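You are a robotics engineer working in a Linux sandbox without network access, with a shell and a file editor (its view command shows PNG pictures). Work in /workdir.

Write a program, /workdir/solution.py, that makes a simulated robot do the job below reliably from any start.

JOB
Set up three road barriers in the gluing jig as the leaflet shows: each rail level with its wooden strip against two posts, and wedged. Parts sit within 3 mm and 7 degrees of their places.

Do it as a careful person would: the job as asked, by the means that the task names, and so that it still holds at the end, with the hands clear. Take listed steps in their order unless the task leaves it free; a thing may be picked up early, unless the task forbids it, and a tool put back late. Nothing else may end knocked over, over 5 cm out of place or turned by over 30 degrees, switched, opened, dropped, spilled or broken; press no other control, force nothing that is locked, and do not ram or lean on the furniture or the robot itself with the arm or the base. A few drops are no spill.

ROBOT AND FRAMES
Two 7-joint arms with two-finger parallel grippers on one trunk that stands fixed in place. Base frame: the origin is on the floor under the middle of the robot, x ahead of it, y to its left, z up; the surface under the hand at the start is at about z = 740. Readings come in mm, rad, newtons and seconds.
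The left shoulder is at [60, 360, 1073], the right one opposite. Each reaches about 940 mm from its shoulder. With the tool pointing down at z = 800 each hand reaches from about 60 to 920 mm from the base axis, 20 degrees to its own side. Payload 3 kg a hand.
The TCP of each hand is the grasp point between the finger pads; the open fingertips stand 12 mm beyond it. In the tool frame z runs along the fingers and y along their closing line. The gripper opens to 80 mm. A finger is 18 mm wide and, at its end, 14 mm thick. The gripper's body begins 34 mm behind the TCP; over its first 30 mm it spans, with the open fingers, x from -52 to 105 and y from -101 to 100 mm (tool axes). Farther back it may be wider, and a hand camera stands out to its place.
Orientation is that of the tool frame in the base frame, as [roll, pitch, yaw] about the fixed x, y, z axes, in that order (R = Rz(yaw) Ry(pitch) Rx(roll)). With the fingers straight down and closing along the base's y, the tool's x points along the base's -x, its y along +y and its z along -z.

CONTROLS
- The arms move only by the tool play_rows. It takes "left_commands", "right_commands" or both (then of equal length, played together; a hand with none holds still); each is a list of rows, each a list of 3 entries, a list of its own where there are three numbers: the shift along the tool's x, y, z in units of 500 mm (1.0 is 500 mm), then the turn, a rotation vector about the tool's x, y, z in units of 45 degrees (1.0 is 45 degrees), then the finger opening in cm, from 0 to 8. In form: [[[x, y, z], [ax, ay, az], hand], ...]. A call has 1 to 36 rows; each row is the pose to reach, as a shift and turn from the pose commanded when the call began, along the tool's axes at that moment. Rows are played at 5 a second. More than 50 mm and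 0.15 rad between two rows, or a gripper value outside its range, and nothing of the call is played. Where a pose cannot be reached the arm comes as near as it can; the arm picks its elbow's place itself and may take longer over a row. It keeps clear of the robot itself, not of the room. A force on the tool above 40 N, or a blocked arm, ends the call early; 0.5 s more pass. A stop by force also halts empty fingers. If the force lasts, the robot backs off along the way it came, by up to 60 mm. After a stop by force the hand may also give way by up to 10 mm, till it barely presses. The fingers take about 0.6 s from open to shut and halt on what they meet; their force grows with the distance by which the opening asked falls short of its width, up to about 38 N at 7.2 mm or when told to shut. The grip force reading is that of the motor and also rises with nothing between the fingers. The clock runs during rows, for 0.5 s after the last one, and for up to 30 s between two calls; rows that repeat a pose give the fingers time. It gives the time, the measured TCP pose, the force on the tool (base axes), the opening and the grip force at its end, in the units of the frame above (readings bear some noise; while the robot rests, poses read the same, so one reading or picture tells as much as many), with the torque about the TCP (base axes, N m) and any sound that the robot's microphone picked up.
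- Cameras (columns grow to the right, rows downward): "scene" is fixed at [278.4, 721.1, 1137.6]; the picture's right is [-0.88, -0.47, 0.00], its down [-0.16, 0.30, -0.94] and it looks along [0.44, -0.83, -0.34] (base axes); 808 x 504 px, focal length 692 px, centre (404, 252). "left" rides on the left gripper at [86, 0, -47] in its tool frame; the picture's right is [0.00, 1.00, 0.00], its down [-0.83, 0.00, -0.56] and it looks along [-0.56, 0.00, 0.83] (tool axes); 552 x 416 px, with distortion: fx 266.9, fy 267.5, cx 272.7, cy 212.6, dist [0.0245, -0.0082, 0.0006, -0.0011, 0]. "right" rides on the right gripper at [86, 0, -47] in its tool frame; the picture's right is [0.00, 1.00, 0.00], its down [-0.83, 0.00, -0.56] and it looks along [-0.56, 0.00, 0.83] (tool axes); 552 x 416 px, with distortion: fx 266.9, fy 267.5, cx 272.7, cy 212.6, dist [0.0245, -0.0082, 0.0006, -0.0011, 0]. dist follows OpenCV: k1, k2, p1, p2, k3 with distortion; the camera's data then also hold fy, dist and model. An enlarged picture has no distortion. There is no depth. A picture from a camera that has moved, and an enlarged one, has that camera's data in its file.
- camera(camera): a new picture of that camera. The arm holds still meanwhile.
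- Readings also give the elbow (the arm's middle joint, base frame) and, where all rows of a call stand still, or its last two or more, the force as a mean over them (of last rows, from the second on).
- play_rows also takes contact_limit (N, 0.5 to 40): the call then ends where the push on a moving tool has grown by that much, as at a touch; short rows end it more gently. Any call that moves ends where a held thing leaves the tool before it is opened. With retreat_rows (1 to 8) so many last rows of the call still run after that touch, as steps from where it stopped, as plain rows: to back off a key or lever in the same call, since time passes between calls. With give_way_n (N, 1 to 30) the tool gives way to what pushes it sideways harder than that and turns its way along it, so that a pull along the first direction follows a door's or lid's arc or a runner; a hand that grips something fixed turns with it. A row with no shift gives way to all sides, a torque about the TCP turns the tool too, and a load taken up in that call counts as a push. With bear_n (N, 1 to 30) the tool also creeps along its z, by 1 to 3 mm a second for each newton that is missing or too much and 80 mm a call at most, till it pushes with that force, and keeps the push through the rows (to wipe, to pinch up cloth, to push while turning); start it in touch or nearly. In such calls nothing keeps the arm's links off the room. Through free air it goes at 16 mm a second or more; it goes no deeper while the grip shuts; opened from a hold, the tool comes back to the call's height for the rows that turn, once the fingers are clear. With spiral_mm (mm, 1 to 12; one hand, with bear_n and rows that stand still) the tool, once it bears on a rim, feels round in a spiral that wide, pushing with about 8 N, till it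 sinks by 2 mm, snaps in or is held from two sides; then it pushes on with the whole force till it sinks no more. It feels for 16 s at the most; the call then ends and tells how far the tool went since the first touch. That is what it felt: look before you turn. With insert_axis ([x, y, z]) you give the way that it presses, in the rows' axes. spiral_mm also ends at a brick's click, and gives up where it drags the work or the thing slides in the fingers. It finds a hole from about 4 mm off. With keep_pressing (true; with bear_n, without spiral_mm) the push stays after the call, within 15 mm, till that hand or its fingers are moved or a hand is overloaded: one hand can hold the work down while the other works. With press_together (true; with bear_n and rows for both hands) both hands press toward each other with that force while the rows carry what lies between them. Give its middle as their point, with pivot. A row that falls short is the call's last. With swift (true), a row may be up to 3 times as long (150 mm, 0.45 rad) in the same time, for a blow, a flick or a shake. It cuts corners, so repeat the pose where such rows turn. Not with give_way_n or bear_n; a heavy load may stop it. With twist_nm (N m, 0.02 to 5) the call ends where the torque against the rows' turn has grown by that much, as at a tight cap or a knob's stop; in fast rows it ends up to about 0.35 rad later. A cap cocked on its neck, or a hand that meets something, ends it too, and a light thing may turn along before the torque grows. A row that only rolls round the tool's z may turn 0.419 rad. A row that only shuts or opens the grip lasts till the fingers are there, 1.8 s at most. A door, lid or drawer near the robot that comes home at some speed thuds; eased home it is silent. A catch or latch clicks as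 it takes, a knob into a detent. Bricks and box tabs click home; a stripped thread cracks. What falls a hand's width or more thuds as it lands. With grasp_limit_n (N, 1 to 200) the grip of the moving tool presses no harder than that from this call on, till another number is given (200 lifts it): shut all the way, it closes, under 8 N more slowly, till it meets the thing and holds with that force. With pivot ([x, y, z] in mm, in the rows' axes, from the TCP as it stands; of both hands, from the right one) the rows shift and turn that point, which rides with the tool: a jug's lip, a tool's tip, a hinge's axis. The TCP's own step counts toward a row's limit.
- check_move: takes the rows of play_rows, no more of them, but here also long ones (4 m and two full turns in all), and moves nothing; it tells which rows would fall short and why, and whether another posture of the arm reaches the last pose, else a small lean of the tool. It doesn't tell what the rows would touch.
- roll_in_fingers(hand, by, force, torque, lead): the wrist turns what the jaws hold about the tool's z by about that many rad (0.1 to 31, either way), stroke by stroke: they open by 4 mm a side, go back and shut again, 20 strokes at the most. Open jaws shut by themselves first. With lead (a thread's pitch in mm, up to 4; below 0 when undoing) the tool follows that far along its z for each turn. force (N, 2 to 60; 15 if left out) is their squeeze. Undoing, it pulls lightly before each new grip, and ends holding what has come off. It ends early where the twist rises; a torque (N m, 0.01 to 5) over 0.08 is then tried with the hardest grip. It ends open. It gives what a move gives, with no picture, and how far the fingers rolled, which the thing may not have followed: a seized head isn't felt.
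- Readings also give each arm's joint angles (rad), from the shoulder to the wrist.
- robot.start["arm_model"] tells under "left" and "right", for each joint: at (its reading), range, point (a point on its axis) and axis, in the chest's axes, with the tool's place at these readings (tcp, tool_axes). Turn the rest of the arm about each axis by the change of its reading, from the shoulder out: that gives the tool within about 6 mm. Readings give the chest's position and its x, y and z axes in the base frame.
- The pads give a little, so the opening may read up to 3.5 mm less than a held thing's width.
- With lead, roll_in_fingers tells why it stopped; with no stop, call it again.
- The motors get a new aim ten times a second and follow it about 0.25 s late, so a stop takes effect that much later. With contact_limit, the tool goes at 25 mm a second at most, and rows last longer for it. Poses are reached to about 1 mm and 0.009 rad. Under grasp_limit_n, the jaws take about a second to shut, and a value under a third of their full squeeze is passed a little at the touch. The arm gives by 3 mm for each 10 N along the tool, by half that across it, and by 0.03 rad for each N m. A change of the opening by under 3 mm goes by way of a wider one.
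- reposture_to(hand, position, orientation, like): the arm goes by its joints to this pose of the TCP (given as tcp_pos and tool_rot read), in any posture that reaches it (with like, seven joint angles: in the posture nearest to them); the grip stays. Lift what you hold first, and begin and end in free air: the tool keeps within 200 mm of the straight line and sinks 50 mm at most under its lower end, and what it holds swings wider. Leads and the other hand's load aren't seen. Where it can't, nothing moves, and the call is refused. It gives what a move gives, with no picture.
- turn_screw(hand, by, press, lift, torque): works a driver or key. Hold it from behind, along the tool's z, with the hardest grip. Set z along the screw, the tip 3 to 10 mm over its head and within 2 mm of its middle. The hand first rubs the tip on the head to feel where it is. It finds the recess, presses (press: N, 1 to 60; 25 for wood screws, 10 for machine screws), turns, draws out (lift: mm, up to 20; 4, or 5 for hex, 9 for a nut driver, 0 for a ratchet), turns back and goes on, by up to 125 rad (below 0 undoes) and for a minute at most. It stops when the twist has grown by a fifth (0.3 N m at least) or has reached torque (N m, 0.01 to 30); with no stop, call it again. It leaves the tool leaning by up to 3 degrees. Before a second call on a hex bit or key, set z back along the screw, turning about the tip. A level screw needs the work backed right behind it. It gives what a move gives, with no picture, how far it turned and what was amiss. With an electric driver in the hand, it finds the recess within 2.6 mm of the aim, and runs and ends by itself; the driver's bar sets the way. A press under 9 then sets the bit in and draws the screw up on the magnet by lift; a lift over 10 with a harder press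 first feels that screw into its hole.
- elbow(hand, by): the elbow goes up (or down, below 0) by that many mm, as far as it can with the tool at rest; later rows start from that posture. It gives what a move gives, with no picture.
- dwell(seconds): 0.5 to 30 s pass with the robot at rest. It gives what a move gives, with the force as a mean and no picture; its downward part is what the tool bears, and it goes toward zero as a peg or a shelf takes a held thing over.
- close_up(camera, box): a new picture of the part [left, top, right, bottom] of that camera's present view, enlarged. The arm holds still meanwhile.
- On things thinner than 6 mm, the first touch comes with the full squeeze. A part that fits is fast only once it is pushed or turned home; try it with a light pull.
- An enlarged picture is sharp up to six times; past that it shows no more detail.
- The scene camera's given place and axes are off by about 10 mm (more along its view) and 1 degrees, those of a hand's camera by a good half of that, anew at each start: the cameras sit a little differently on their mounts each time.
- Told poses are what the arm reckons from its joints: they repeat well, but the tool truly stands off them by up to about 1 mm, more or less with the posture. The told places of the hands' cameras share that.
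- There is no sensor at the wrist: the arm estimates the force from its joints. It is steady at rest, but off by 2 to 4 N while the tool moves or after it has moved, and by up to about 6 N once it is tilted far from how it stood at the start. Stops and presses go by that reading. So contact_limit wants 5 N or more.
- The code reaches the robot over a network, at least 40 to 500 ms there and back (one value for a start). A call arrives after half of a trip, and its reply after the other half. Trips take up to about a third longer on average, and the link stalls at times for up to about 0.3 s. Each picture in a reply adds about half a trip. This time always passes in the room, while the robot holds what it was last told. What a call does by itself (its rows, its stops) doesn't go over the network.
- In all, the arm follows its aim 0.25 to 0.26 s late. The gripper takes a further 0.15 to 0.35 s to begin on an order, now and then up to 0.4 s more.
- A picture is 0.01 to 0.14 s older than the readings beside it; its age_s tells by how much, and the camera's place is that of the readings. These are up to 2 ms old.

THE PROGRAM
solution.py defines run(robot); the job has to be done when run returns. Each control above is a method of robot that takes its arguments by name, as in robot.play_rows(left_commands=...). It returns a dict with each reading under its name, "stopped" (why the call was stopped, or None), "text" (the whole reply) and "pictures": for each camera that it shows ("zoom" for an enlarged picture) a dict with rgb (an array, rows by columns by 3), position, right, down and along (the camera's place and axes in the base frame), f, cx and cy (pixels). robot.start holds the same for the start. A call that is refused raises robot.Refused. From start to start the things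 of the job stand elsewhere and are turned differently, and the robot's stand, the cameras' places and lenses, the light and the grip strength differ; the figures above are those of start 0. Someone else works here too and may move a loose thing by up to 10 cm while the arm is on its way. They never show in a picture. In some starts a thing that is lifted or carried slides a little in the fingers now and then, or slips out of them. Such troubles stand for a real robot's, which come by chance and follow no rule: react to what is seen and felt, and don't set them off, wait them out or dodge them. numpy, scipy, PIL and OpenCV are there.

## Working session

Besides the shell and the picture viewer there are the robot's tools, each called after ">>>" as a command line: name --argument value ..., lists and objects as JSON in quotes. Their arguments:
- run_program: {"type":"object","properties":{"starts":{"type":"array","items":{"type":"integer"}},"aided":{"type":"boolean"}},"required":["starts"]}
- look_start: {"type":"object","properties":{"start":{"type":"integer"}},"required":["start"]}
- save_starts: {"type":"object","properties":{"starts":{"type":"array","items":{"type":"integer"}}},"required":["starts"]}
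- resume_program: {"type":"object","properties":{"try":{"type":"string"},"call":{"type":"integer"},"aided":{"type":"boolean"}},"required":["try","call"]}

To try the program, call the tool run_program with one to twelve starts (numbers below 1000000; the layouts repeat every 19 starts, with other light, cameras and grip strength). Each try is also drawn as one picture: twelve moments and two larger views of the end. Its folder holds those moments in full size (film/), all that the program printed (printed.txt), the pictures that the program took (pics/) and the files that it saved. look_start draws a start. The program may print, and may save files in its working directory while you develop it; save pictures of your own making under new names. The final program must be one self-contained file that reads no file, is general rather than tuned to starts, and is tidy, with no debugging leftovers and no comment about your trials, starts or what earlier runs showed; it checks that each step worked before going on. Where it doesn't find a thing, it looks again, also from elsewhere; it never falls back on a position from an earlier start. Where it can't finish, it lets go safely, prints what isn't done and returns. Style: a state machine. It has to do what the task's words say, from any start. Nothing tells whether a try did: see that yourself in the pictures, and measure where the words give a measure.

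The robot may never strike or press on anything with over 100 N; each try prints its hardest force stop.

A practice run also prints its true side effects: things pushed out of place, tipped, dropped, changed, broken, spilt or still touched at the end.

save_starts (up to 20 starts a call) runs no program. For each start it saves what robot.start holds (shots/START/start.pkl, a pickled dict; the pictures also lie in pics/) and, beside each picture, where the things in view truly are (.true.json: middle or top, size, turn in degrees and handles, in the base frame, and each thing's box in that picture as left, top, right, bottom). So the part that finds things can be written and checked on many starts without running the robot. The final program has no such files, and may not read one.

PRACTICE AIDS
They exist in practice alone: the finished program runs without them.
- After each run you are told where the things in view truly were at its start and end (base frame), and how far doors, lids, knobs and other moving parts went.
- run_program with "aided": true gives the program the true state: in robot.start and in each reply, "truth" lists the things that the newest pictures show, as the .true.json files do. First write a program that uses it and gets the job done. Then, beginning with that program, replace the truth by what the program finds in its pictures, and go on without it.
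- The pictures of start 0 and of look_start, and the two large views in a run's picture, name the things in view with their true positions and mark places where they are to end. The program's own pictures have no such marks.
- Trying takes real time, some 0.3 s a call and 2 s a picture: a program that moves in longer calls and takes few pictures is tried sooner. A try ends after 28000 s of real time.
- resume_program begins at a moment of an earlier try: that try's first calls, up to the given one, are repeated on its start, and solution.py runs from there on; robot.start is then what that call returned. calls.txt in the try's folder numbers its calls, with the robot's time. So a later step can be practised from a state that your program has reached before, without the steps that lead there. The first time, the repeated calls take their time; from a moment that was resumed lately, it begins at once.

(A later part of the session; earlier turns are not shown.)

>>> run_program --starts '[41,55,31,50,74,49,70,56,39,47,52,53]' --aided true

```text
start 41: the program ran to its end; ended at 1373 s after 614 calls; force stops 0; side effects: none; picture: runs/026_start41/film.png
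truly, at the start (base frame, mm): gluing jig middle [649.0, -67.0, 763.0], turned -94.0 degrees; large barrier post middle [483.0, 293.0, 759.0], turned -51.0 degrees; large barrier post middle [514.0, 212.0, 763.0], turned 115.0 degrees; large barrier rail middle [457.0, -323.0, 743.0], turned 126.0 degrees; red wedge middle [461.0, 181.0, 766.0], turned -44.0 degrees; large barrier post middle [630.0, 362.0, 759.0], turned 108.0 degrees; large barrier post middle [640.0, 203.0, 767.0], turned -88.0 degrees; large barrier rail middle [603.0, -376.0, 764.0], turned -94.0 degrees; red wedge middle [677.0, 112.0, 774.0], turned 104.0 degrees; large barrier post middle [747.0, 331.0, 763.0], turned -130.0 degrees; large barrier post middle [727.0, 189.0, 767.0], turned 111.0 degrees; large barrier rail middle [648.0, -380.0, 764.0], turned -94.0 degrees; red wedge middle [788.0, 134.0, 745.0], turned 108.0 degrees; rail board middle [643.0, -379.0, 754.0], turned -94.0 degrees; post board middle [640.0, 205.0, 755.0], turned -90.0 degrees; green rag middle [627.0, 476.0, 761.0], its own corners [[632.0, 536.0, 742.0], [545.0, 501.0, 742.0], [702.0, 497.0, 764.0], [729.0, 488.0, 741.0]], 24% lying open
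truly, at the end (base frame, mm): gluing jig middle [649.0, -67.0, 763.0], turned -94.0 degrees; large barrier post middle [730.0, -3.0, 776.0], turned -94.0 degrees; large barrier post middle [720.0, -142.0, 776.0], turned 86.0 degrees; large barrier rail middle [582.0, -62.0, 784.0], turned -94.0 degrees; red wedge middle [699.0, -70.0, 783.0], turned -94.0 degrees; large barrier post middle [656.0, -138.0, 776.0], turned 86.0 degrees; large barrier post middle [603.0, 6.0, 776.0], turned -94.0 degrees; large barrier rail middle [646.0, -67.0, 784.0], turned -94.0 degrees; red wedge middle [635.0, -66.0, 783.0], turned -94.0 degrees; large barrier post middle [592.0, -133.0, 776.0], turned 86.0 degrees; large barrier post middle [666.0, 2.0, 776.0], turned 86.0 degrees; large barrier rail middle [710.0, -72.0, 784.0], turned -94.0 degrees; red wedge middle [572.0, -61.0, 783.0], turned -94.0 degrees; rail board middle [643.0, -379.0, 754.0], turned -94.0 degrees; green rag middle [627.0, 476.0, 761.0], its own corners [[632.0, 536.0, 742.0], [545.0, 501.0, 742.0], [702.0, 497.0, 764.0], [729.0, 488.0, 741.0]], 24% lying open; finished sample barrier middle [720.0, -385.0, 767.0], turned -94.0 degrees
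All three barriers are set up and wedged.
real s 2565 troubles 0 wall -687

start 55: the program ran to its end; ended at 1432 s after 641 calls; force stops 0; side effects: none; picture: runs/026_start55/film.png
truly, at the start (base frame, mm): gluing jig middle [790.0, -170.0, 763.0], turned -90.0 degrees; large barrier post middle [601.0, 101.0, 759.0], turned -175.0 degrees; large barrier post middle [670.0, 62.0, 763.0], turned 98.0 degrees; large barrier rail middle [667.0, -407.0, 750.0], turned 19.0 degrees; red wedge middle [598.0, 4.0, 766.0], turned 154.0 degrees; large barrier post middle [719.0, 159.0, 767.0], turned 36.0 degrees; large barrier post middle [790.0, 103.0, 767.0], turned -88.0 degrees; large barrier rail middle [727.0, -320.0, 743.0], turned -180.0 degrees; red wedge middle [788.0, 30.0, 774.0], turned -90.0 degrees; large barrier post middle [771.0, 276.0, 759.0], turned 143.0 degrees; large barrier post middle [860.0, 103.0, 767.0], turned -94.0 degrees; large barrier rail middle [795.0, -455.0, 764.0], turned -90.0 degrees; red wedge middle [853.0, 30.0, 774.0], turned -90.0 degrees; post board middle [790.0, 105.0, 755.0], turned -90.0 degrees; green rag middle [777.0, 376.0, 761.0], its own corners [[782.0, 436.0, 742.0], [695.0, 401.0, 742.0], [852.0, 397.0, 764.0], [879.0, 388.0, 741.0]], 24% lying open; rail board middle [790.0, -455.0, 754.0], turned -90.0 degrees
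truly, at the end (base frame, mm): gluing jig middle [757.0, -171.0, 763.0], turned -90.0 degrees; large barrier post middle [834.0, -241.0, 776.0], turned -90.0 degrees; large barrier post middle [834.0, -101.0, 776.0], turned -90.0 degrees; large barrier rail middle [690.0, -171.0, 784.0], turned 90.0 degrees; red wedge middle [744.0, -171.0, 783.0], turned -90.0 degrees; large barrier post middle [770.0, -242.0, 776.0], turned 90.0 degrees; large barrier post middle [770.0, -101.0, 776.0], turned -90.0 degrees; large barrier rail middle [755.0, -171.0, 784.0], turned 90.0 degrees; red wedge middle [808.0, -171.0, 783.0], turned -90.0 degrees; large barrier post middle [705.0, -241.0, 776.0], turned -90.0 degrees; large barrier post middle [706.0, -101.0, 776.0], turned -90.0 degrees; large barrier rail middle [819.0, -171.0, 784.0], turned -90.0 degrees; red wedge middle [680.0, -171.0, 783.0], turned -90.0 degrees
All three barriers are set up and wedged.
real s 2735 troubles 0 wall -786

start 31: the program ran to its end; ended at 1204 s after 578 calls; force stops 0; side effects: none; picture: runs/026_start31/film.png
truly, at the start (base frame, mm): gluing jig middle [673.0, -114.0, 763.0], turned 75.0 degrees; large barrier post middle [623.0, 306.0, 759.0], turned -99.0 degrees; large barrier post middle [502.0, 80.0, 759.0], turned 7.0 degrees; large barrier rail middle [545.0, -382.0, 748.0], turned -58.0 degrees; red wedge middle [592.0, 55.0, 774.0], turned -22.0 degrees; large barrier post middle [695.0, 328.0, 759.0], turned 173.0 degrees; large barrier post middle [720.0, 149.0, 767.0], turned -13.0 degrees; large barrier rail middle [650.0, -405.0, 764.0], turned -90.0 degrees; red wedge middle [688.0, 80.0, 774.0], turned -90.0 degrees; large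 barrier post middle [765.0, 287.0, 763.0], turned 34.0 degrees; large barrier post middle [803.0, 142.0, 765.0], turned -102.0 degrees; large barrier rail middle [724.0, -498.0, 751.0], turned -98.0 degrees; red wedge middle [808.0, 73.0, 766.0], turned 77.0 degrees; post board middle [690.0, 155.0, 755.0], turned -90.0 degrees; rail board middle [690.0, -405.0, 754.0], turned -90.0 degrees; green rag middle [677.0, 426.0, 761.0], its own corners [[681.0, 487.0, 742.0], [595.0, 451.0, 742.0], [751.0, 447.0, 764.0], [779.0, 439.0, 741.0]], 24% lying open
truly, at the end (base frame, mm): gluing jig middle [673.0, -114.0, 763.0], turned 75.0 degrees; large barrier post middle [618.0, -26.0, 776.0], turned 75.0 degrees; large barrier post middle [741.0, -60.0, 776.0], turned 75.0 degrees; large barrier rail middle [676.0, -114.0, 784.0], turned 75.0 degrees; red wedge middle [686.0, -118.0, 783.0], turned 75.0 degrees; large barrier post middle [679.0, -43.0, 776.0], turned 75.0 degrees; large barrier post middle [705.0, -195.0, 776.0], turned -105.0 degrees; large barrier rail middle [737.0, -132.0, 784.0], turned 75.0 degrees; red wedge middle [748.0, -134.0, 783.0], turned 74.0 degrees; large barrier post middle [643.0, -178.0, 776.0], turned -105.0 degrees; large barrier post middle [581.0, -161.0, 776.0], turned -105.0 degrees; large barrier rail middle [614.0, -97.0, 784.0], turned -105.0 degrees; red wedge middle [625.0, -100.0, 783.0], turned 75.0 degrees; rail board middle [690.0, -405.0, 754.0], turned -90.0 degrees; green rag middle [677.0, 426.0, 761.0], its own corners [[681.0, 487.0, 742.0], [595.0, 451.0, 742.0], [751.0, 447.0, 764.0], [779.0, 439.0, 741.0]], 24% lying open
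All three barriers are set up and wedged.
real s 2519 troubles 0 wall -737

start 50: the simulator could not run this start; take another

start 74: the program ran to its end; ended at 1313 s after 630 calls; force stops 0; side effects: none; picture: runs/026_start74/film.png
truly, at the start (base frame, mm): gluing jig middle [790.0, -170.0, 763.0], turned -90.0 degrees; large barrier post middle [601.0, 101.0, 759.0], turned -175.0 degrees; large barrier post middle [670.0, 63.0, 763.0], turned 98.0 degrees; large barrier rail middle [667.0, -407.0, 750.0], turned 19.0 degrees; red wedge middle [598.0, 4.0, 766.0], turned 154.0 degrees; large barrier post middle [719.0, 159.0, 767.0], turned 36.0 degrees; large barrier post middle [790.0, 103.0, 767.0], turned -88.0 degrees; large barrier rail middle [727.0, -320.0, 743.0], turned -180.0 degrees; red wedge middle [788.0, 30.0, 774.0], turned -90.0 degrees; large barrier post middle [771.0, 277.0, 759.0], turned 143.0 degrees; large barrier post middle [860.0, 103.0, 767.0], turned -94.0 degrees; large barrier rail middle [795.0, -455.0, 764.0], turned -90.0 degrees; red wedge middle [853.0, 30.0, 774.0], turned -90.0 degrees; rail board middle [790.0, -455.0, 754.0], turned -90.0 degrees; post board middle [790.0, 105.0, 755.0], turned -90.0 degrees; finished sample barrier middle [868.0, -455.0, 767.0], turned -90.0 degrees
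truly, at the end (base frame, mm): gluing jig middle [750.0, -171.0, 763.0], turned -90.0 degrees; large barrier post middle [827.0, -241.0, 776.0], turned -90.0 degrees; large barrier post middle [763.0, -241.0, 776.0], turned 90.0 degrees; large barrier rail middle [684.0, -171.0, 784.0], turned 90.0 degrees; red wedge middle [737.0, -172.0, 783.0], turned -90.0 degrees; large barrier post middle [826.0, -102.0, 776.0], turned 90.0 degrees; large barrier post middle [763.0, -102.0, 776.0], turned -90.0 degrees; large barrier rail middle [747.0, -171.0, 784.0], turned -90.0 degrees; red wedge middle [801.0, -171.0, 783.0], turned -90.0 degrees; large barrier post middle [698.0, -242.0, 776.0], turned -90.0 degrees; large barrier post middle [698.0, -102.0, 776.0], turned -90.0 degrees; large barrier rail middle [812.0, -171.0, 784.0], turned -90.0 degrees; red wedge middle [673.0, -172.0, 783.0], turned -90.0 degrees
All three barriers are set up and wedged.
real s 2668 troubles 1 wall -786

start 49: the program ran to its end; ended at 1508 s after 652 calls; force stops 0; side effects: none; picture: runs/026_start49/film.png
truly, at the start (base frame, mm): gluing jig middle [790.0, -20.0, 763.0], turned -90.0 degrees; large barrier post middle [674.0, 313.0, 764.0], turned -5.0 degrees; large barrier post middle [633.0, 182.0, 759.0], turned 148.0 degrees; large barrier rail middle [666.0, -167.0, 743.0], turned -1.0 degrees; red wedge middle [729.0, 211.0, 774.0], turned 39.0 degrees; large barrier post middle [750.0, 419.0, 759.0], turned -163.0 degrees; large barrier post middle [792.0, 266.0, 767.0], turned -9.0 degrees; large barrier rail middle [750.0, -305.0, 764.0], turned -90.0 degrees; red wedge middle [754.0, 131.0, 766.0], turned -29.0 degrees; large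 barrier post middle [860.0, 327.0, 767.0], turned -87.0 degrees; large barrier post middle [860.0, 253.0, 767.0], turned -94.0 degrees; large barrier rail middle [795.0, -305.0, 764.0], turned -90.0 degrees; red wedge middle [853.0, 180.0, 774.0], turned -90.0 degrees; rail board middle [790.0, -305.0, 754.0], turned -90.0 degrees; finished sample barrier middle [868.0, -305.0, 767.0], turned -90.0 degrees; green rag middle [777.0, 526.0, 761.0], its own corners [[782.0, 586.0, 742.0], [695.0, 551.0, 742.0], [852.0, 547.0, 764.0], [879.0, 538.0, 741.0]], 24% lying open
truly, at the end (base frame, mm): gluing jig middle [751.0, -22.0, 763.0], turned -90.0 degrees; large barrier post middle [763.0, -92.0, 776.0], turned 90.0 degrees; large barrier post middle [827.0, -92.0, 776.0], turned -90.0 degrees; large barrier rail middle [684.0, -22.0, 784.0], turned 90.0 degrees; red wedge middle [674.0, -22.0, 783.0], turned -90.0 degrees; large barrier post middle [764.0, 48.0, 776.0], turned 90.0 degrees; large barrier post middle [827.0, 48.0, 776.0], turned -90.0 degrees; large barrier rail middle [748.0, -22.0, 784.0], turned -90.0 degrees; red wedge middle [738.0, -22.0, 783.0], turned -90.0 degrees; large barrier post middle [700.0, 48.0, 776.0], turned -90.0 degrees; large barrier post middle [699.0, -92.0, 776.0], turned -90.0 degrees; large barrier rail middle [812.0, -22.0, 784.0], turned -90.0 degrees; red wedge middle [802.0, -23.0, 783.0], turned -90.0 degrees
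All three barriers are set up and wedged.
real s 2553 troubles 0 wall -640

start 70: the program ran to its end; ended at 1636 s after 696 calls; force stops 0; side effects: none; picture: runs/026_start70/film.png
truly, at the start (base frame, mm): gluing jig middle [640.0, 30.0, 763.0], turned -90.0 degrees; large barrier post middle [528.0, 385.0, 765.0], turned -100.0 degrees; large barrier post middle [517.0, 287.0, 763.0], turned 117.0 degrees; large barrier rail middle [521.0, -241.0, 743.0], turned -87.0 degrees; red wedge middle [501.0, 224.0, 745.0], turned -117.0 degrees; large barrier post middle [665.0, 401.0, 767.0], turned -45.0 degrees; large barrier post middle [640.0, 303.0, 767.0], turned -88.0 degrees; large barrier rail middle [603.0, -259.0, 764.0], turned -90.0 degrees; red wedge middle [617.0, 181.0, 766.0], turned 1.0 degrees; large barrier post middle [897.0, 329.0, 759.0], turned 23.0 degrees; large barrier post middle [710.0, 303.0, 767.0], turned -94.0 degrees; large barrier rail middle [648.0, -259.0, 764.0], turned -90.0 degrees; red wedge middle [693.0, 179.0, 766.0], turned -156.0 degrees; post board middle [640.0, 305.0, 755.0], turned -90.0 degrees; rail board middle [643.0, -259.0, 754.0], turned -90.0 degrees; finished sample barrier middle [721.0, -260.0, 767.0], turned -90.0 degrees
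truly, at the end (base frame, mm): gluing jig middle [640.0, 30.0, 763.0], turned -90.0 degrees; large barrier post middle [588.0, -40.0, 776.0], turned 90.0 degrees; large barrier post middle [716.0, 100.0, 776.0], turned 90.0 degrees; large barrier rail middle [573.0, 30.0, 784.0], turned -90.0 degrees; red wedge middle [562.0, 30.0, 783.0], turned -90.0 degrees; large barrier post middle [716.0, -40.0, 776.0], turned -90.0 degrees; large barrier post middle [653.0, -40.0, 776.0], turned -90.0 degrees; large barrier rail middle [701.0, 30.0, 784.0], turned -90.0 degrees; red wedge middle [627.0, 30.0, 783.0], turned -90.0 degrees; large barrier post middle [588.0, 100.0, 776.0], turned -90.0 degrees; large barrier post middle [652.0, 100.0, 776.0], turned -90.0 degrees; large barrier rail middle [637.0, 31.0, 784.0], turned -90.0 degrees; red wedge middle [691.0, 30.0, 783.0], turned -90.0 degrees; rail board middle [643.0, -259.0, 754.0], turned -90.0 degrees; green rag middle [627.0, 576.0, 761.0], its own corners [[631.0, 637.0, 742.0], [545.0, 601.0, 742.0], [701.0, 597.0, 764.0], [729.0, 589.0, 741.0]], 24% lying open; finished sample barrier middle [721.0, -260.0, 767.0], turned -90.0 degrees
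All three barriers are set up and wedged.
real s 2820 troubles 0 wall -596

start 56: the program did not end by itself; ended at 508 s after 299 calls; force stops 0; side effects: jig post is still touched; picture: runs/026_start56/film.png
truly, at the start (base frame, mm): gluing jig middle [690.0, -120.0, 763.0], turned -90.0 degrees; large barrier post middle [536.0, 290.0, 759.0], turned -160.0 degrees; large barrier post middle [588.0, 135.0, 767.0], turned 154.0 degrees; large barrier rail middle [537.0, -397.0, 748.0], turned -48.0 degrees; red wedge middle [593.0, 55.0, 774.0], turned 129.0 degrees; large barrier post middle [731.0, 340.0, 759.0], turned -117.0 degrees; large barrier post middle [690.0, 153.0, 767.0], turned -88.0 degrees; large barrier rail middle [647.0, -413.0, 764.0], turned -84.0 degrees; red wedge middle [694.0, 20.0, 756.0], turned 178.0 degrees; large barrier post middle [832.0, 192.0, 759.0], turned -36.0 degrees; large barrier post middle [789.0, 127.0, 767.0], turned 7.0 degrees; large barrier rail middle [690.0, -364.0, 758.0], turned 87.0 degrees; red wedge middle [753.0, 80.0, 774.0], turned -90.0 degrees; post board middle [690.0, 155.0, 755.0], turned -90.0 degrees; green rag middle [677.0, 426.0, 761.0], its own corners [[681.0, 487.0, 742.0], [595.0, 451.0, 742.0], [751.0, 447.0, 764.0], [779.0, 439.0, 741.0]], 24% lying open; finished sample barrier middle [765.0, -401.0, 767.0], turned -84.0 degrees
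truly, at the end (base frame, mm): gluing jig middle [690.0, -120.0, 763.0], turned -90.0 degrees; large barrier post middle [536.0, 290.0, 759.0], turned -160.0 degrees; large barrier post middle [766.0, -190.0, 776.0], turned -90.0 degrees; red wedge middle [593.0, 55.0, 774.0], turned 129.0 degrees; large barrier post middle [731.0, 340.0, 759.0], turned -117.0 degrees; large barrier post middle [690.0, 153.0, 767.0], turned -88.0 degrees; large barrier rail middle [647.0, -413.0, 764.0], turned -84.0 degrees; red wedge middle [501.0, 22.0, 766.0], turned -90.0 degrees; large barrier post middle [832.0, 192.0, 759.0], turned -36.0 degrees; large barrier post middle [789.0, 127.0, 767.0], turned 7.0 degrees; large barrier rail middle [690.0, -364.0, 758.0], turned 87.0 degrees; red wedge middle [753.0, 80.0, 774.0], turned -90.0 degrees; green rag middle [677.0, 426.0, 761.0], its own corners [[681.0, 487.0, 742.0], [595.0, 451.0, 742.0], [751.0, 447.0, 764.0], [779.0, 439.0, 741.0]], 24% lying open; post board middle [690.0, 155.0, 755.0], turned -90.0 degrees; orange t-shirt middle [922.0, 378.0, 784.0], its own corners (two of the hem, then the upper outer ends) [[828.0, 370.0, 743.0], [932.0, 397.0, 742.0], [841.0, 249.0, 752.0], [853.0, 438.0, 741.0]], the middle of its top edge [1032.0, 346.0, 745.0], 12% lying open; rusty roadside barrier middle [655.0, 713.0, 752.0], turned -86.0 degrees

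start 39: the program ran to its end; ended at 1201 s after 571 calls; force stops 0; side effects: none; picture: runs/026_start39/film.png
truly, at the start (base frame, mm): gluing jig middle [740.0, -70.0, 763.0], turned -90.0 degrees; large barrier post middle [568.0, 366.0, 759.0], turned 122.0 degrees; large barrier post middle [599.0, 215.0, 759.0], turned -17.0 degrees; large barrier rail middle [556.0, -260.0, 743.0], turned 78.0 degrees; red wedge middle [644.0, 115.0, 774.0], turned 44.0 degrees; large barrier post middle [697.0, 381.0, 759.0], turned 157.0 degrees; large barrier post middle [740.0, 203.0, 767.0], turned -88.0 degrees; large barrier rail middle [697.0, -352.0, 764.0], turned -80.0 degrees; red wedge middle [710.0, 140.0, 774.0], turned -145.0 degrees; large barrier post middle [776.0, 382.0, 759.0], turned -31.0 degrees; large barrier post middle [797.0, 196.0, 767.0], turned -173.0 degrees; large barrier rail middle [741.0, -344.0, 764.0], turned -80.0 degrees; red wedge middle [828.0, 134.0, 774.0], turned -98.0 degrees; post board middle [740.0, 205.0, 755.0], turned -90.0 degrees; rail board middle [737.0, -345.0, 754.0], turned -80.0 degrees; green rag middle [727.0, 476.0, 761.0], its own corners [[731.0, 537.0, 742.0], [645.0, 501.0, 742.0], [801.0, 497.0, 764.0], [829.0, 489.0, 741.0]], 24% lying open
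truly, at the end (base frame, mm): gluing jig middle [709.0, -71.0, 763.0], turned -90.0 degrees; large barrier post middle [657.0, -1.0, 776.0], turned 89.0 degrees; large barrier post middle [785.0, -142.0, 776.0], turned 90.0 degrees; large barrier rail middle [642.0, -72.0, 784.0], turned 90.0 degrees; red wedge middle [759.0, -72.0, 783.0], turned -90.0 degrees; large barrier post middle [721.0, -2.0, 776.0], turned 90.0 degrees; large barrier post middle [721.0, -141.0, 776.0], turned -90.0 degrees; large barrier rail middle [706.0, -72.0, 784.0], turned -90.0 degrees; red wedge middle [695.0, -71.0, 783.0], turned -90.0 degrees; large barrier post middle [657.0, -141.0, 776.0], turned -91.0 degrees; large barrier post middle [785.0, -2.0, 776.0], turned 90.0 degrees; large barrier rail middle [770.0, -72.0, 784.0], turned -90.0 degrees; red wedge middle [631.0, -72.0, 783.0], turned -90.0 degrees; rail board middle [736.0, -345.0, 754.0], turned -80.0 degrees
All three barriers are set up and wedged.
real s 2441 troubles 0 wall -687

start 47: the program ran to its end; ended at 1279 s after 562 calls; force stops 0; side effects: none; picture: runs/026_start47/film.png
truly, at the start (base frame, mm): gluing jig middle [690.0, -120.0, 763.0], turned -90.0 degrees; large barrier post middle [591.0, 280.0, 764.0], turned -140.0 degrees; large barrier post middle [589.0, 169.0, 767.0], turned -29.0 degrees; large barrier rail middle [528.0, -493.0, 748.0], turned -137.0 degrees; red wedge middle [638.0, 34.0, 766.0], turned -164.0 degrees; large barrier post middle [689.0, 326.0, 759.0], turned -136.0 degrees; large barrier post middle [690.0, 153.0, 767.0], turned -88.0 degrees; large barrier rail middle [557.0, -345.0, 750.0], turned -25.0 degrees; red wedge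 middle [709.0, 50.0, 774.0], turned 136.0 degrees; large barrier post middle [785.0, 248.0, 767.0], turned 63.0 degrees; large barrier post middle [760.0, 188.0, 767.0], turned 2.0 degrees; large barrier rail middle [695.0, -425.0, 764.0], turned -87.0 degrees; red wedge middle [823.0, 70.0, 766.0], turned 102.0 degrees; post board middle [690.0, 155.0, 755.0], turned -90.0 degrees; green rag middle [677.0, 426.0, 761.0], its own corners [[682.0, 486.0, 742.0], [595.0, 451.0, 742.0], [752.0, 447.0, 764.0], [779.0, 438.0, 741.0]], 24% lying open; rail board middle [690.0, -425.0, 754.0], turned -87.0 degrees
truly, at the end (base frame, mm): gluing jig middle [690.0, -120.0, 763.0], turned -90.0 degrees; large barrier post middle [702.0, -190.0, 776.0], turned -90.0 degrees; large barrier post middle [766.0, -190.0, 776.0], turned 90.0 degrees; large barrier rail middle [623.0, -120.0, 784.0], turned -90.0 degrees; red wedge middle [740.0, -120.0, 783.0], turned -90.0 degrees; large barrier post middle [702.0, -50.0, 776.0], turned 90.0 degrees; large barrier post middle [638.0, -50.0, 776.0], turned -90.0 degrees; large barrier rail middle [687.0, -120.0, 784.0], turned 90.0 degrees; red wedge middle [676.0, -120.0, 783.0], turned -90.0 degrees; large barrier post middle [638.0, -190.0, 776.0], turned -90.0 degrees; large barrier post middle [766.0, -50.0, 776.0], turned -90.0 degrees; large barrier rail middle [751.0, -120.0, 784.0], turned -90.0 degrees; red wedge middle [612.0, -120.0, 783.0], turned -90.0 degrees; rail board middle [690.0, -426.0, 754.0], turned -87.0 degrees; green rag middle [677.0, 426.0, 761.0], its own corners [[682.0, 486.0, 742.0], [595.0, 451.0, 742.0], [752.0, 447.0, 764.0], [779.0, 438.0, 741.0]], 24% lying open
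All three barriers are set up and wedged.
real s 2485 troubles 0 wall -738

start 52: the program ran to its end; ended at 1428 s after 576 calls; force stops 0; side effects: none; picture: runs/026_start52/film.png
truly, at the start (base frame, mm): gluing jig middle [640.0, -120.0, 763.0], turned -90.0 degrees; large barrier post middle [519.0, 220.0, 763.0], turned 82.0 degrees; large barrier post middle [440.0, 121.0, 759.0], turned -155.0 degrees; large barrier rail middle [487.0, -422.0, 749.0], turned 138.0 degrees; red wedge middle [558.0, 51.0, 774.0], turned -130.0 degrees; large barrier post middle [612.0, 198.0, 767.0], turned 170.0 degrees; large barrier post middle [630.0, 131.0, 767.0], turned 3.0 degrees; large barrier rail middle [597.0, -432.0, 764.0], turned -93.0 degrees; red wedge middle [638.0, 80.0, 774.0], turned -90.0 degrees; large barrier post middle [630.0, 333.0, 759.0], turned -142.0 degrees; large barrier post middle [707.0, 164.0, 767.0], turned -6.0 degrees; large barrier rail middle [642.0, -435.0, 764.0], turned -93.0 degrees; red wedge middle [733.0, 61.0, 774.0], turned -26.0 degrees; post board middle [640.0, 155.0, 755.0], turned -90.0 degrees; green rag middle [627.0, 426.0, 761.0], its own corners [[631.0, 487.0, 742.0], [545.0, 451.0, 742.0], [701.0, 447.0, 764.0], [729.0, 439.0, 741.0]], 24% lying open; orange t-shirt middle [872.0, 378.0, 784.0], its own corners (two of the hem, then the upper outer ends) [[778.0, 370.0, 743.0], [882.0, 397.0, 742.0], [791.0, 249.0, 752.0], [803.0, 438.0, 741.0]], the middle of its top edge [982.0, 346.0, 745.0], 12% lying open
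truly, at the end (base frame, mm): gluing jig middle [640.0, -120.0, 763.0], turned -90.0 degrees; large barrier post middle [652.0, -190.0, 776.0], turned 89.0 degrees; large barrier post middle [716.0, -190.0, 776.0], turned -90.0 degrees; large barrier rail middle [637.0, -120.0, 784.0], turned -90.0 degrees; red wedge middle [626.0, -119.0, 783.0], turned -90.0 degrees; large barrier post middle [716.0, -50.0, 776.0], turned 90.0 degrees; large barrier post middle [588.0, -50.0, 776.0], turned -90.0 degrees; large barrier rail middle [573.0, -120.0, 784.0], turned -90.0 degrees; red wedge middle [691.0, -120.0, 783.0], turned -90.0 degrees; large barrier post middle [588.0, -190.0, 776.0], turned 90.0 degrees; large barrier post middle [652.0, -50.0, 776.0], turned -90.0 degrees; large barrier rail middle [701.0, -120.0, 784.0], turned -90.0 degrees; red wedge middle [562.0, -119.0, 783.0], turned -90.0 degrees; rail board middle [635.0, -435.0, 754.0], turned -93.0 degrees; green rag middle [627.0, 426.0, 761.0], its own corners [[631.0, 487.0, 742.0], [545.0, 451.0, 742.0], [701.0, 447.0, 764.0], [729.0, 439.0, 741.0]], 24% lying open; finished sample barrier middle [714.0, -439.0, 767.0], turned -93.0 degrees
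All three barriers are set up and wedged.
real s 2633 troubles 1 wall -736

start 53: the simulator could not run this start; take another
```

```bash
cd /workdir; ls runs | tail -15; ls runs/026_start56; tail -30 runs/026_start56/printed.txt; tail -8 runs/026_start56/calls.txt | cut -c1-200; free -m; wc -l src/*.py
```

```text
025_start44
025_start51
025_start55
026_start31
026_start39
026_start41
026_start47
026_start49
026_start50
026_start52
026_start53
026_start55
026_start56
026_start70
026_start74
calls.txt
cases.pkl
film
film.png
log.txt
pics
printed.txt
rec.pkl
solution.py
292 452.0 s close_up
293 452.2 s close_up
294 461.2 s play_rows
295 464.2 s play_rows
296 465.8 s close_up
297 492.4 s play_rows
298 502.3 s play_rows
299 508.2 s play_rows
               total        used        free      shared  buff/cache   available
Mem:            3984         391        3165          13         676        3593
Swap:              0           0           0
   190 src/a_geom.py
   181 src/b_models.py
   329 src/c_vision.py
    97 src/d_arms.py
   182 src/e_rig.py
   317 src/f_bench.py
   370 src/g_plan.py
   708 src/h_job.py
  2374 total
```

```bash
cd /workdir; tail -60 runs/026_start56/log.txt | cut -c1-200; cat dev/build.sh; ls -la runs/026_start56 runs/026_start50 runs/026_start53; du -sh runs; df -h /workdir | tail -1
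```

```text
238  723      match_jig 0.79 jig [ 688.8 -120.1  764.7] tilt 0.1 yaw -0.0 | true d 2.1 tilt 0 yaw 0.0 moved 1.4 0.1
238  723    load 2 0.89 wedge [501.9  19.  775. ] tilt 0.5 yaw 0.4 | true d 2.4 tilt 1 yaw 1.0
239  724    feel right stopped in row 3 (right hand): the force on the tool changed short [-1.  -0.2  6.6] F [0.6 0.7 2.8] w 23.0
241  726    feel right False short [-1.  -0.1 -0.4] F [-0.5 -0.3  0.4] w 31.0
244  729      update 0.68 wedge [501.6  21.3 766.7] tilt 0.7 yaw 0.0 | true d 1.2 tilt 0 yaw 0.0 moved 2.1 0.0
244  729    recheck True 0.83 wedge [501.9  21.3 765.2] tilt 0.0 yaw 0.0 | true d 1.4 tilt 0 yaw 0.0
244  729 SEARCH
247  733    untwist right q [ 0.2 -0.  -0.1  2.1  0.   1.  -0.4] off 0.0 0.2
251  737    untwist left q [ 0.1 -0.   0.   2.1 -0.   1.  -0.4] off 0.5 0.1
253  740      track 0.77 post board [689.2 155.2 754.1] tilt 0.0 yaw 0.2 | true d 1.2 tilt 0 yaw 0.0 moved 0.5 0.2
254  741      update 0.96 wedge [592.2  54.4 774.5] tilt 0.1 yaw -140.9 | true d 1.2 tilt 0 yaw 219.0 moved 0.8 0.0
254  741    recheck True 0.67 wedge [592.2  54.4 774.5] tilt 0.1 yaw -140.9 | true d 1.2 tilt 0 yaw 219.0
255  742      update 0.92 post [587.7 135.3 765.8] tilt 0.0 yaw 63.5 | true d 1.3 tilt 0 yaw 244.0 moved 0.6 0.0
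255  742    recheck True 0.93 post [587.7 135.3 765.8] tilt 0.0 yaw 63.5 | true d 1.3 tilt 0 yaw 244.0
256  743      update 0.87 post [535.6 290.4 757.8] tilt 0.0 yaw -250.2 | true d 1.4 tilt 0 yaw -70.0 moved 0.1 0.1
256  743    recheck True 0.87 post [535.6 290.4 757.8] tilt 0.0 yaw -250.2 | true d 1.4 tilt 0 yaw -70.0
257  744      update 0.87 post [689.6 153.2 765.8] tilt 0.0 yaw 2.0 | true d 1.3 tilt 0 yaw 2.0 moved 0.1 0.1
257  744    recheck True 0.87 post [689.6 153.2 765.8] tilt 0.0 yaw 2.0 | true d 1.3 tilt 0 yaw 2.0
258  745      update 0.92 wedge [500.5  21.8 765.2] tilt 0.0 yaw 0.0 | true d 1.0 tilt 0 yaw 0.0 moved 1.4 0.0
258  745      worth 0.83 wedge [501.9  21.3 765.2] tilt 0.0 yaw -0.0 | true d 1.4 tilt 0 yaw 0.0 moved 1.3 0.0
258  745      worth 0.92 wedge [500.5  21.8 765.2] tilt 0.0 yaw -0.0 | true d 1.0 tilt 0 yaw 0.0 moved 0.2 0.0
258  745      worth 0.73 wedge [501.9  21.3 765.2] tilt 0.0 yaw -180.4 | true d 1.4 tilt 0 yaw 0.0 moved 0.3 0.3
258  745      worth 0.73 wedge [500.6  21.8 765.2] tilt 0.0 yaw -180.4 | true d 0.9 tilt 0 yaw 0.0 moved 1.3 0.3
258  745      update 0.92 wedge [500.5  21.8 765.2] tilt 0.0 yaw -0.0 | true d 1.0 tilt 0 yaw 0.0 moved 0.2 0.0
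258  745    recheck True 0.92 wedge [500.5  21.8 765.2] tilt 0.0 yaw -0.0 | true d 1.0 tilt 0 yaw 0.0
258  745    doubts wedge [500.5  21.8 765.2] tilt 0.0 yaw -0.0 | true d 1.0 tilt 0 yaw 0.0
262  749      worth 0.96 wedge [499.9  21.8 766.3] tilt 0.0 yaw 0.2 | true d 1.1 tilt 0 yaw 0.0 moved 0.1 0.0
262  749      worth 0.95 wedge [499.8  21.9 766.3] tilt 0.0 yaw 0.2 | true d 1.2 tilt 0 yaw 0.0 moved 0.0 0.0
262  749      worth 0.92 wedge [502.5  21.8 766.4] tilt 5.9 yaw -179.7 | true d 1.6 tilt 0 yaw 0.0 moved 0.1 0.0
262  750      worth 0.85 wedge [502.3  21.9 766.4] tilt 5.9 yaw -179.8 | true d 1.3 tilt 0 yaw 0.0 moved 0.1 0.0
262  750 CHOOSE
262  757 FETCH right post [587.7 135.3 765.8] tilt 0.0 yaw 63.5 | true d 1.3 tilt 0 yaw 244.0 cost 4 grip [ 0.  0. 34.] w22 open 36 lean 0 place 0 goal [ 766. -190.  757.]
268  766      update 0.80 post [588.2 134.8 765.8] tilt 0.0 yaw 63.5 | true d 1.2 tilt 0 yaw 244.0 moved 0.6 0.0
268  766    recheck True 0.81 post [588.2 134.8 765.8] tilt 0.0 yaw 63.5 | true d 1.2 tilt 0 yaw 244.0
270  769    feel right False short [-0.5 -0.   1.2] F [ 0.6 -1.1  0. ] w 36.8
272  771    shut right -> 21.8 F [ 0.  -2.   0.5] grip 40.2
273  773    feel right False short [-0.4 -0.3  0.2] F [ 1.  -0.6 -1.5] w 21.8
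274  773 SET_IN
276  778      match_jig 0.81 jig [ 689.9 -118.3  763.6] tilt 0.1 yaw 0.0 | true d 1.8 tilt 0 yaw 0.0 moved 1.9 0.1
277  779      match_jig 0.83 jig [ 688.9 -120.4  764.5] tilt 0.1 yaw -0.0 | true d 1.9 tilt 0 yaw 0.0 moved 1.4 0.1
277  779    load 2 0.82 post [ 766.6 -191.8  849.4] tilt 0.8 yaw -180.3 | true d 0.8 tilt 1 yaw 0.0
278  782    feel right False short [-0.1 -0.2  0.5] F [1.9 1.2 0.8] w 21.8
279  783      match_jig 0.86 jig [ 689.5 -118.3  763.3] tilt 0.1 yaw 0.1 | true d 1.7 tilt 0 yaw 0.0 moved 2.1 0.1
280  786      match_jig 0.82 jig [ 688.9 -120.4  764.4] tilt 0.1 yaw 0.0 | true d 1.8 tilt 0 yaw 0.0 moved 1.5 0.1
280  788    load 2 0.80 post [ 766.3 -188.2  783.4] tilt 0.0 yaw -179.8 | true d 1.1 tilt 0 yaw 0.0
281  790    feel right False short [ 0.  -0.8  3.5] F [-0.9 -0.9  5.2] w 21.8
283  793    feel right False short [ 0.2 -1.   3.5] F [-2.2 -2.7  6.5] w 21.8
285  795    feel right False short [ 0.1 -0.8  3.5] F [-1.5  0.2  6.7] w 21.8
286  796      match_jig 0.87 jig [ 689.9 -118.5  763.3] tilt 0.1 yaw 0.0 | true d 1.5 tilt 0 yaw 0.0 moved 1.9 0.1
287  797      match_jig 0.83 jig [ 688.8 -120.5  764.4] tilt 0.2 yaw 0.0 | true d 1.9 tilt 0 yaw 0.0 moved 1.5 0.2
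287  798    load 2 0.84 post [ 766.4 -189.6  775.3] tilt 0.2 yaw -180.2 | true d 1.0 tilt 1 yaw 0.0
289  800    feel right False short [-0.2 -0.4  0.6] F [ 0.8 -1.1 -0.3] w 29.8
291  801 VERIFY
292  802      match_jig 0.90 jig [ 689.7 -118.3  763.4] tilt 0.1 yaw 0.1 | true d 1.8 tilt 0 yaw 0.0 moved 2.0 0.1
293  803      match_jig 0.84 jig [ 688.8 -120.5  764.4] tilt 0.1 yaw 0.0 | true d 1.9 tilt 0 yaw 0.0 moved 1.6 0.2
293  805 CHOOSE
293  817 FETCH right post [535.6 290.4 757.8] tilt 0.0 yaw -250.2 | true d 1.4 tilt 0 yaw -70.0 cost 5 grip [ 0.  1. 33.] w22 open 36 lean 10 place 1 goal [766. -50. 757.]
296 1040      update 0.87 post [536.7 290.1 757.8] tilt 0.0 yaw -250.1 | true d 1.4 tilt 0 yaw -70.0 moved 1.1 0.1
296 1101    recheck True 0.88 post [536.7 290.1 757.8] tilt 0.0 yaw -250.1 | true d 1.4 tilt 0 yaw -70.0
298 1190    feel right False short [-0.7 -0.6  0.7] F [ 0.6 -0.4  1.5] w 36.4
#!/bin/bash
# dev/build.sh            -> clean solution.py ;  dev/build.sh dev [STOP_AT] -> with logging harness
cd /workdir
if [ "$1" = dev ]; then (cat src/*.py; echo; echo "STOP_AT='$2'"; cat dev/wrap.py) > solution.py; else cat src/*.py > solution.py; fi
python3 -m py_compile solution.py && rm -rf __pycache__
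runs/026_start50:
total 69312
drwxr-xr-x  4 agent agent     4096 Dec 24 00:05 .
drwxr-xr-x 89 agent agent     4096 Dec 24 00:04 ..
drwxr-xr-x  2 agent agent    20480 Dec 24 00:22 .link
-rw-r--r--  1 agent agent 30665606 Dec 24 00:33 cases.pkl
-rw-r--r--  1 agent agent    28832 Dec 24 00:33 log.txt
drwxr-xr-x  2 agent agent    12288 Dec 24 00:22 pics
-rw-r--r--  1 agent agent        0 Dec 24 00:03 printed.txt
-rw-r--r--  1 agent agent 40086087 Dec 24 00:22 rec.pkl
-rw-r--r--  1 agent agent   129343 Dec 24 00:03 solution.py

runs/026_start53:
total 73360
drwxr-xr-x  4 agent agent     4096 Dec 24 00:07 .
drwxr-xr-x 89 agent agent     4096 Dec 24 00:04 ..
drwxr-xr-x  2 agent agent    20480 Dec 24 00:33 .link
-rw-r--r--  1 agent agent 32887242 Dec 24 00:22 cases.pkl
-rw-r--r--  1 agent agent    27463 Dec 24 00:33 log.txt
drwxr-xr-x  2 agent agent    12288 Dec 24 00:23 pics
-rw-r--r--  1 agent agent        0 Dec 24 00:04 printed.txt
-rw-r--r--  1 agent agent 42016280 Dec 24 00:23 rec.pkl
-rw-r--r--  1 agent agent   129343 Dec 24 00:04 solution.py

runs/026_start56:
total 72724
drwxr-xr-x  4 agent agent     4096 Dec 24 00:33 .
drwxr-xr-x 89 agent agent     4096 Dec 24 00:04 ..
-rw-r--r--  1 agent agent     6230 Jan  1  1970 calls.txt
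-rw-r--r--  1 agent agent 35519554 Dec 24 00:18 cases.pkl
drwxr-xr-x  2 agent agent     4096 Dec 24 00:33 film
-rw-r--r--  1 agent agent  1482971 Jan  1  1970 film.png
-rw-r--r--  1 agent agent    27293 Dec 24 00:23 log.txt
drwxr-xr-x  2 agent agent    12288 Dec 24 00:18 pics
-rw-r--r--  1 agent agent        0 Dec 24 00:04 printed.txt
-rw-r--r--  1 agent agent 37253585 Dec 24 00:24 rec.pkl
-rw-r--r--  1 agent agent   129343 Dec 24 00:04 solution.py
12G	runs
/dev/vda        252G   16G   66G  20% /
```

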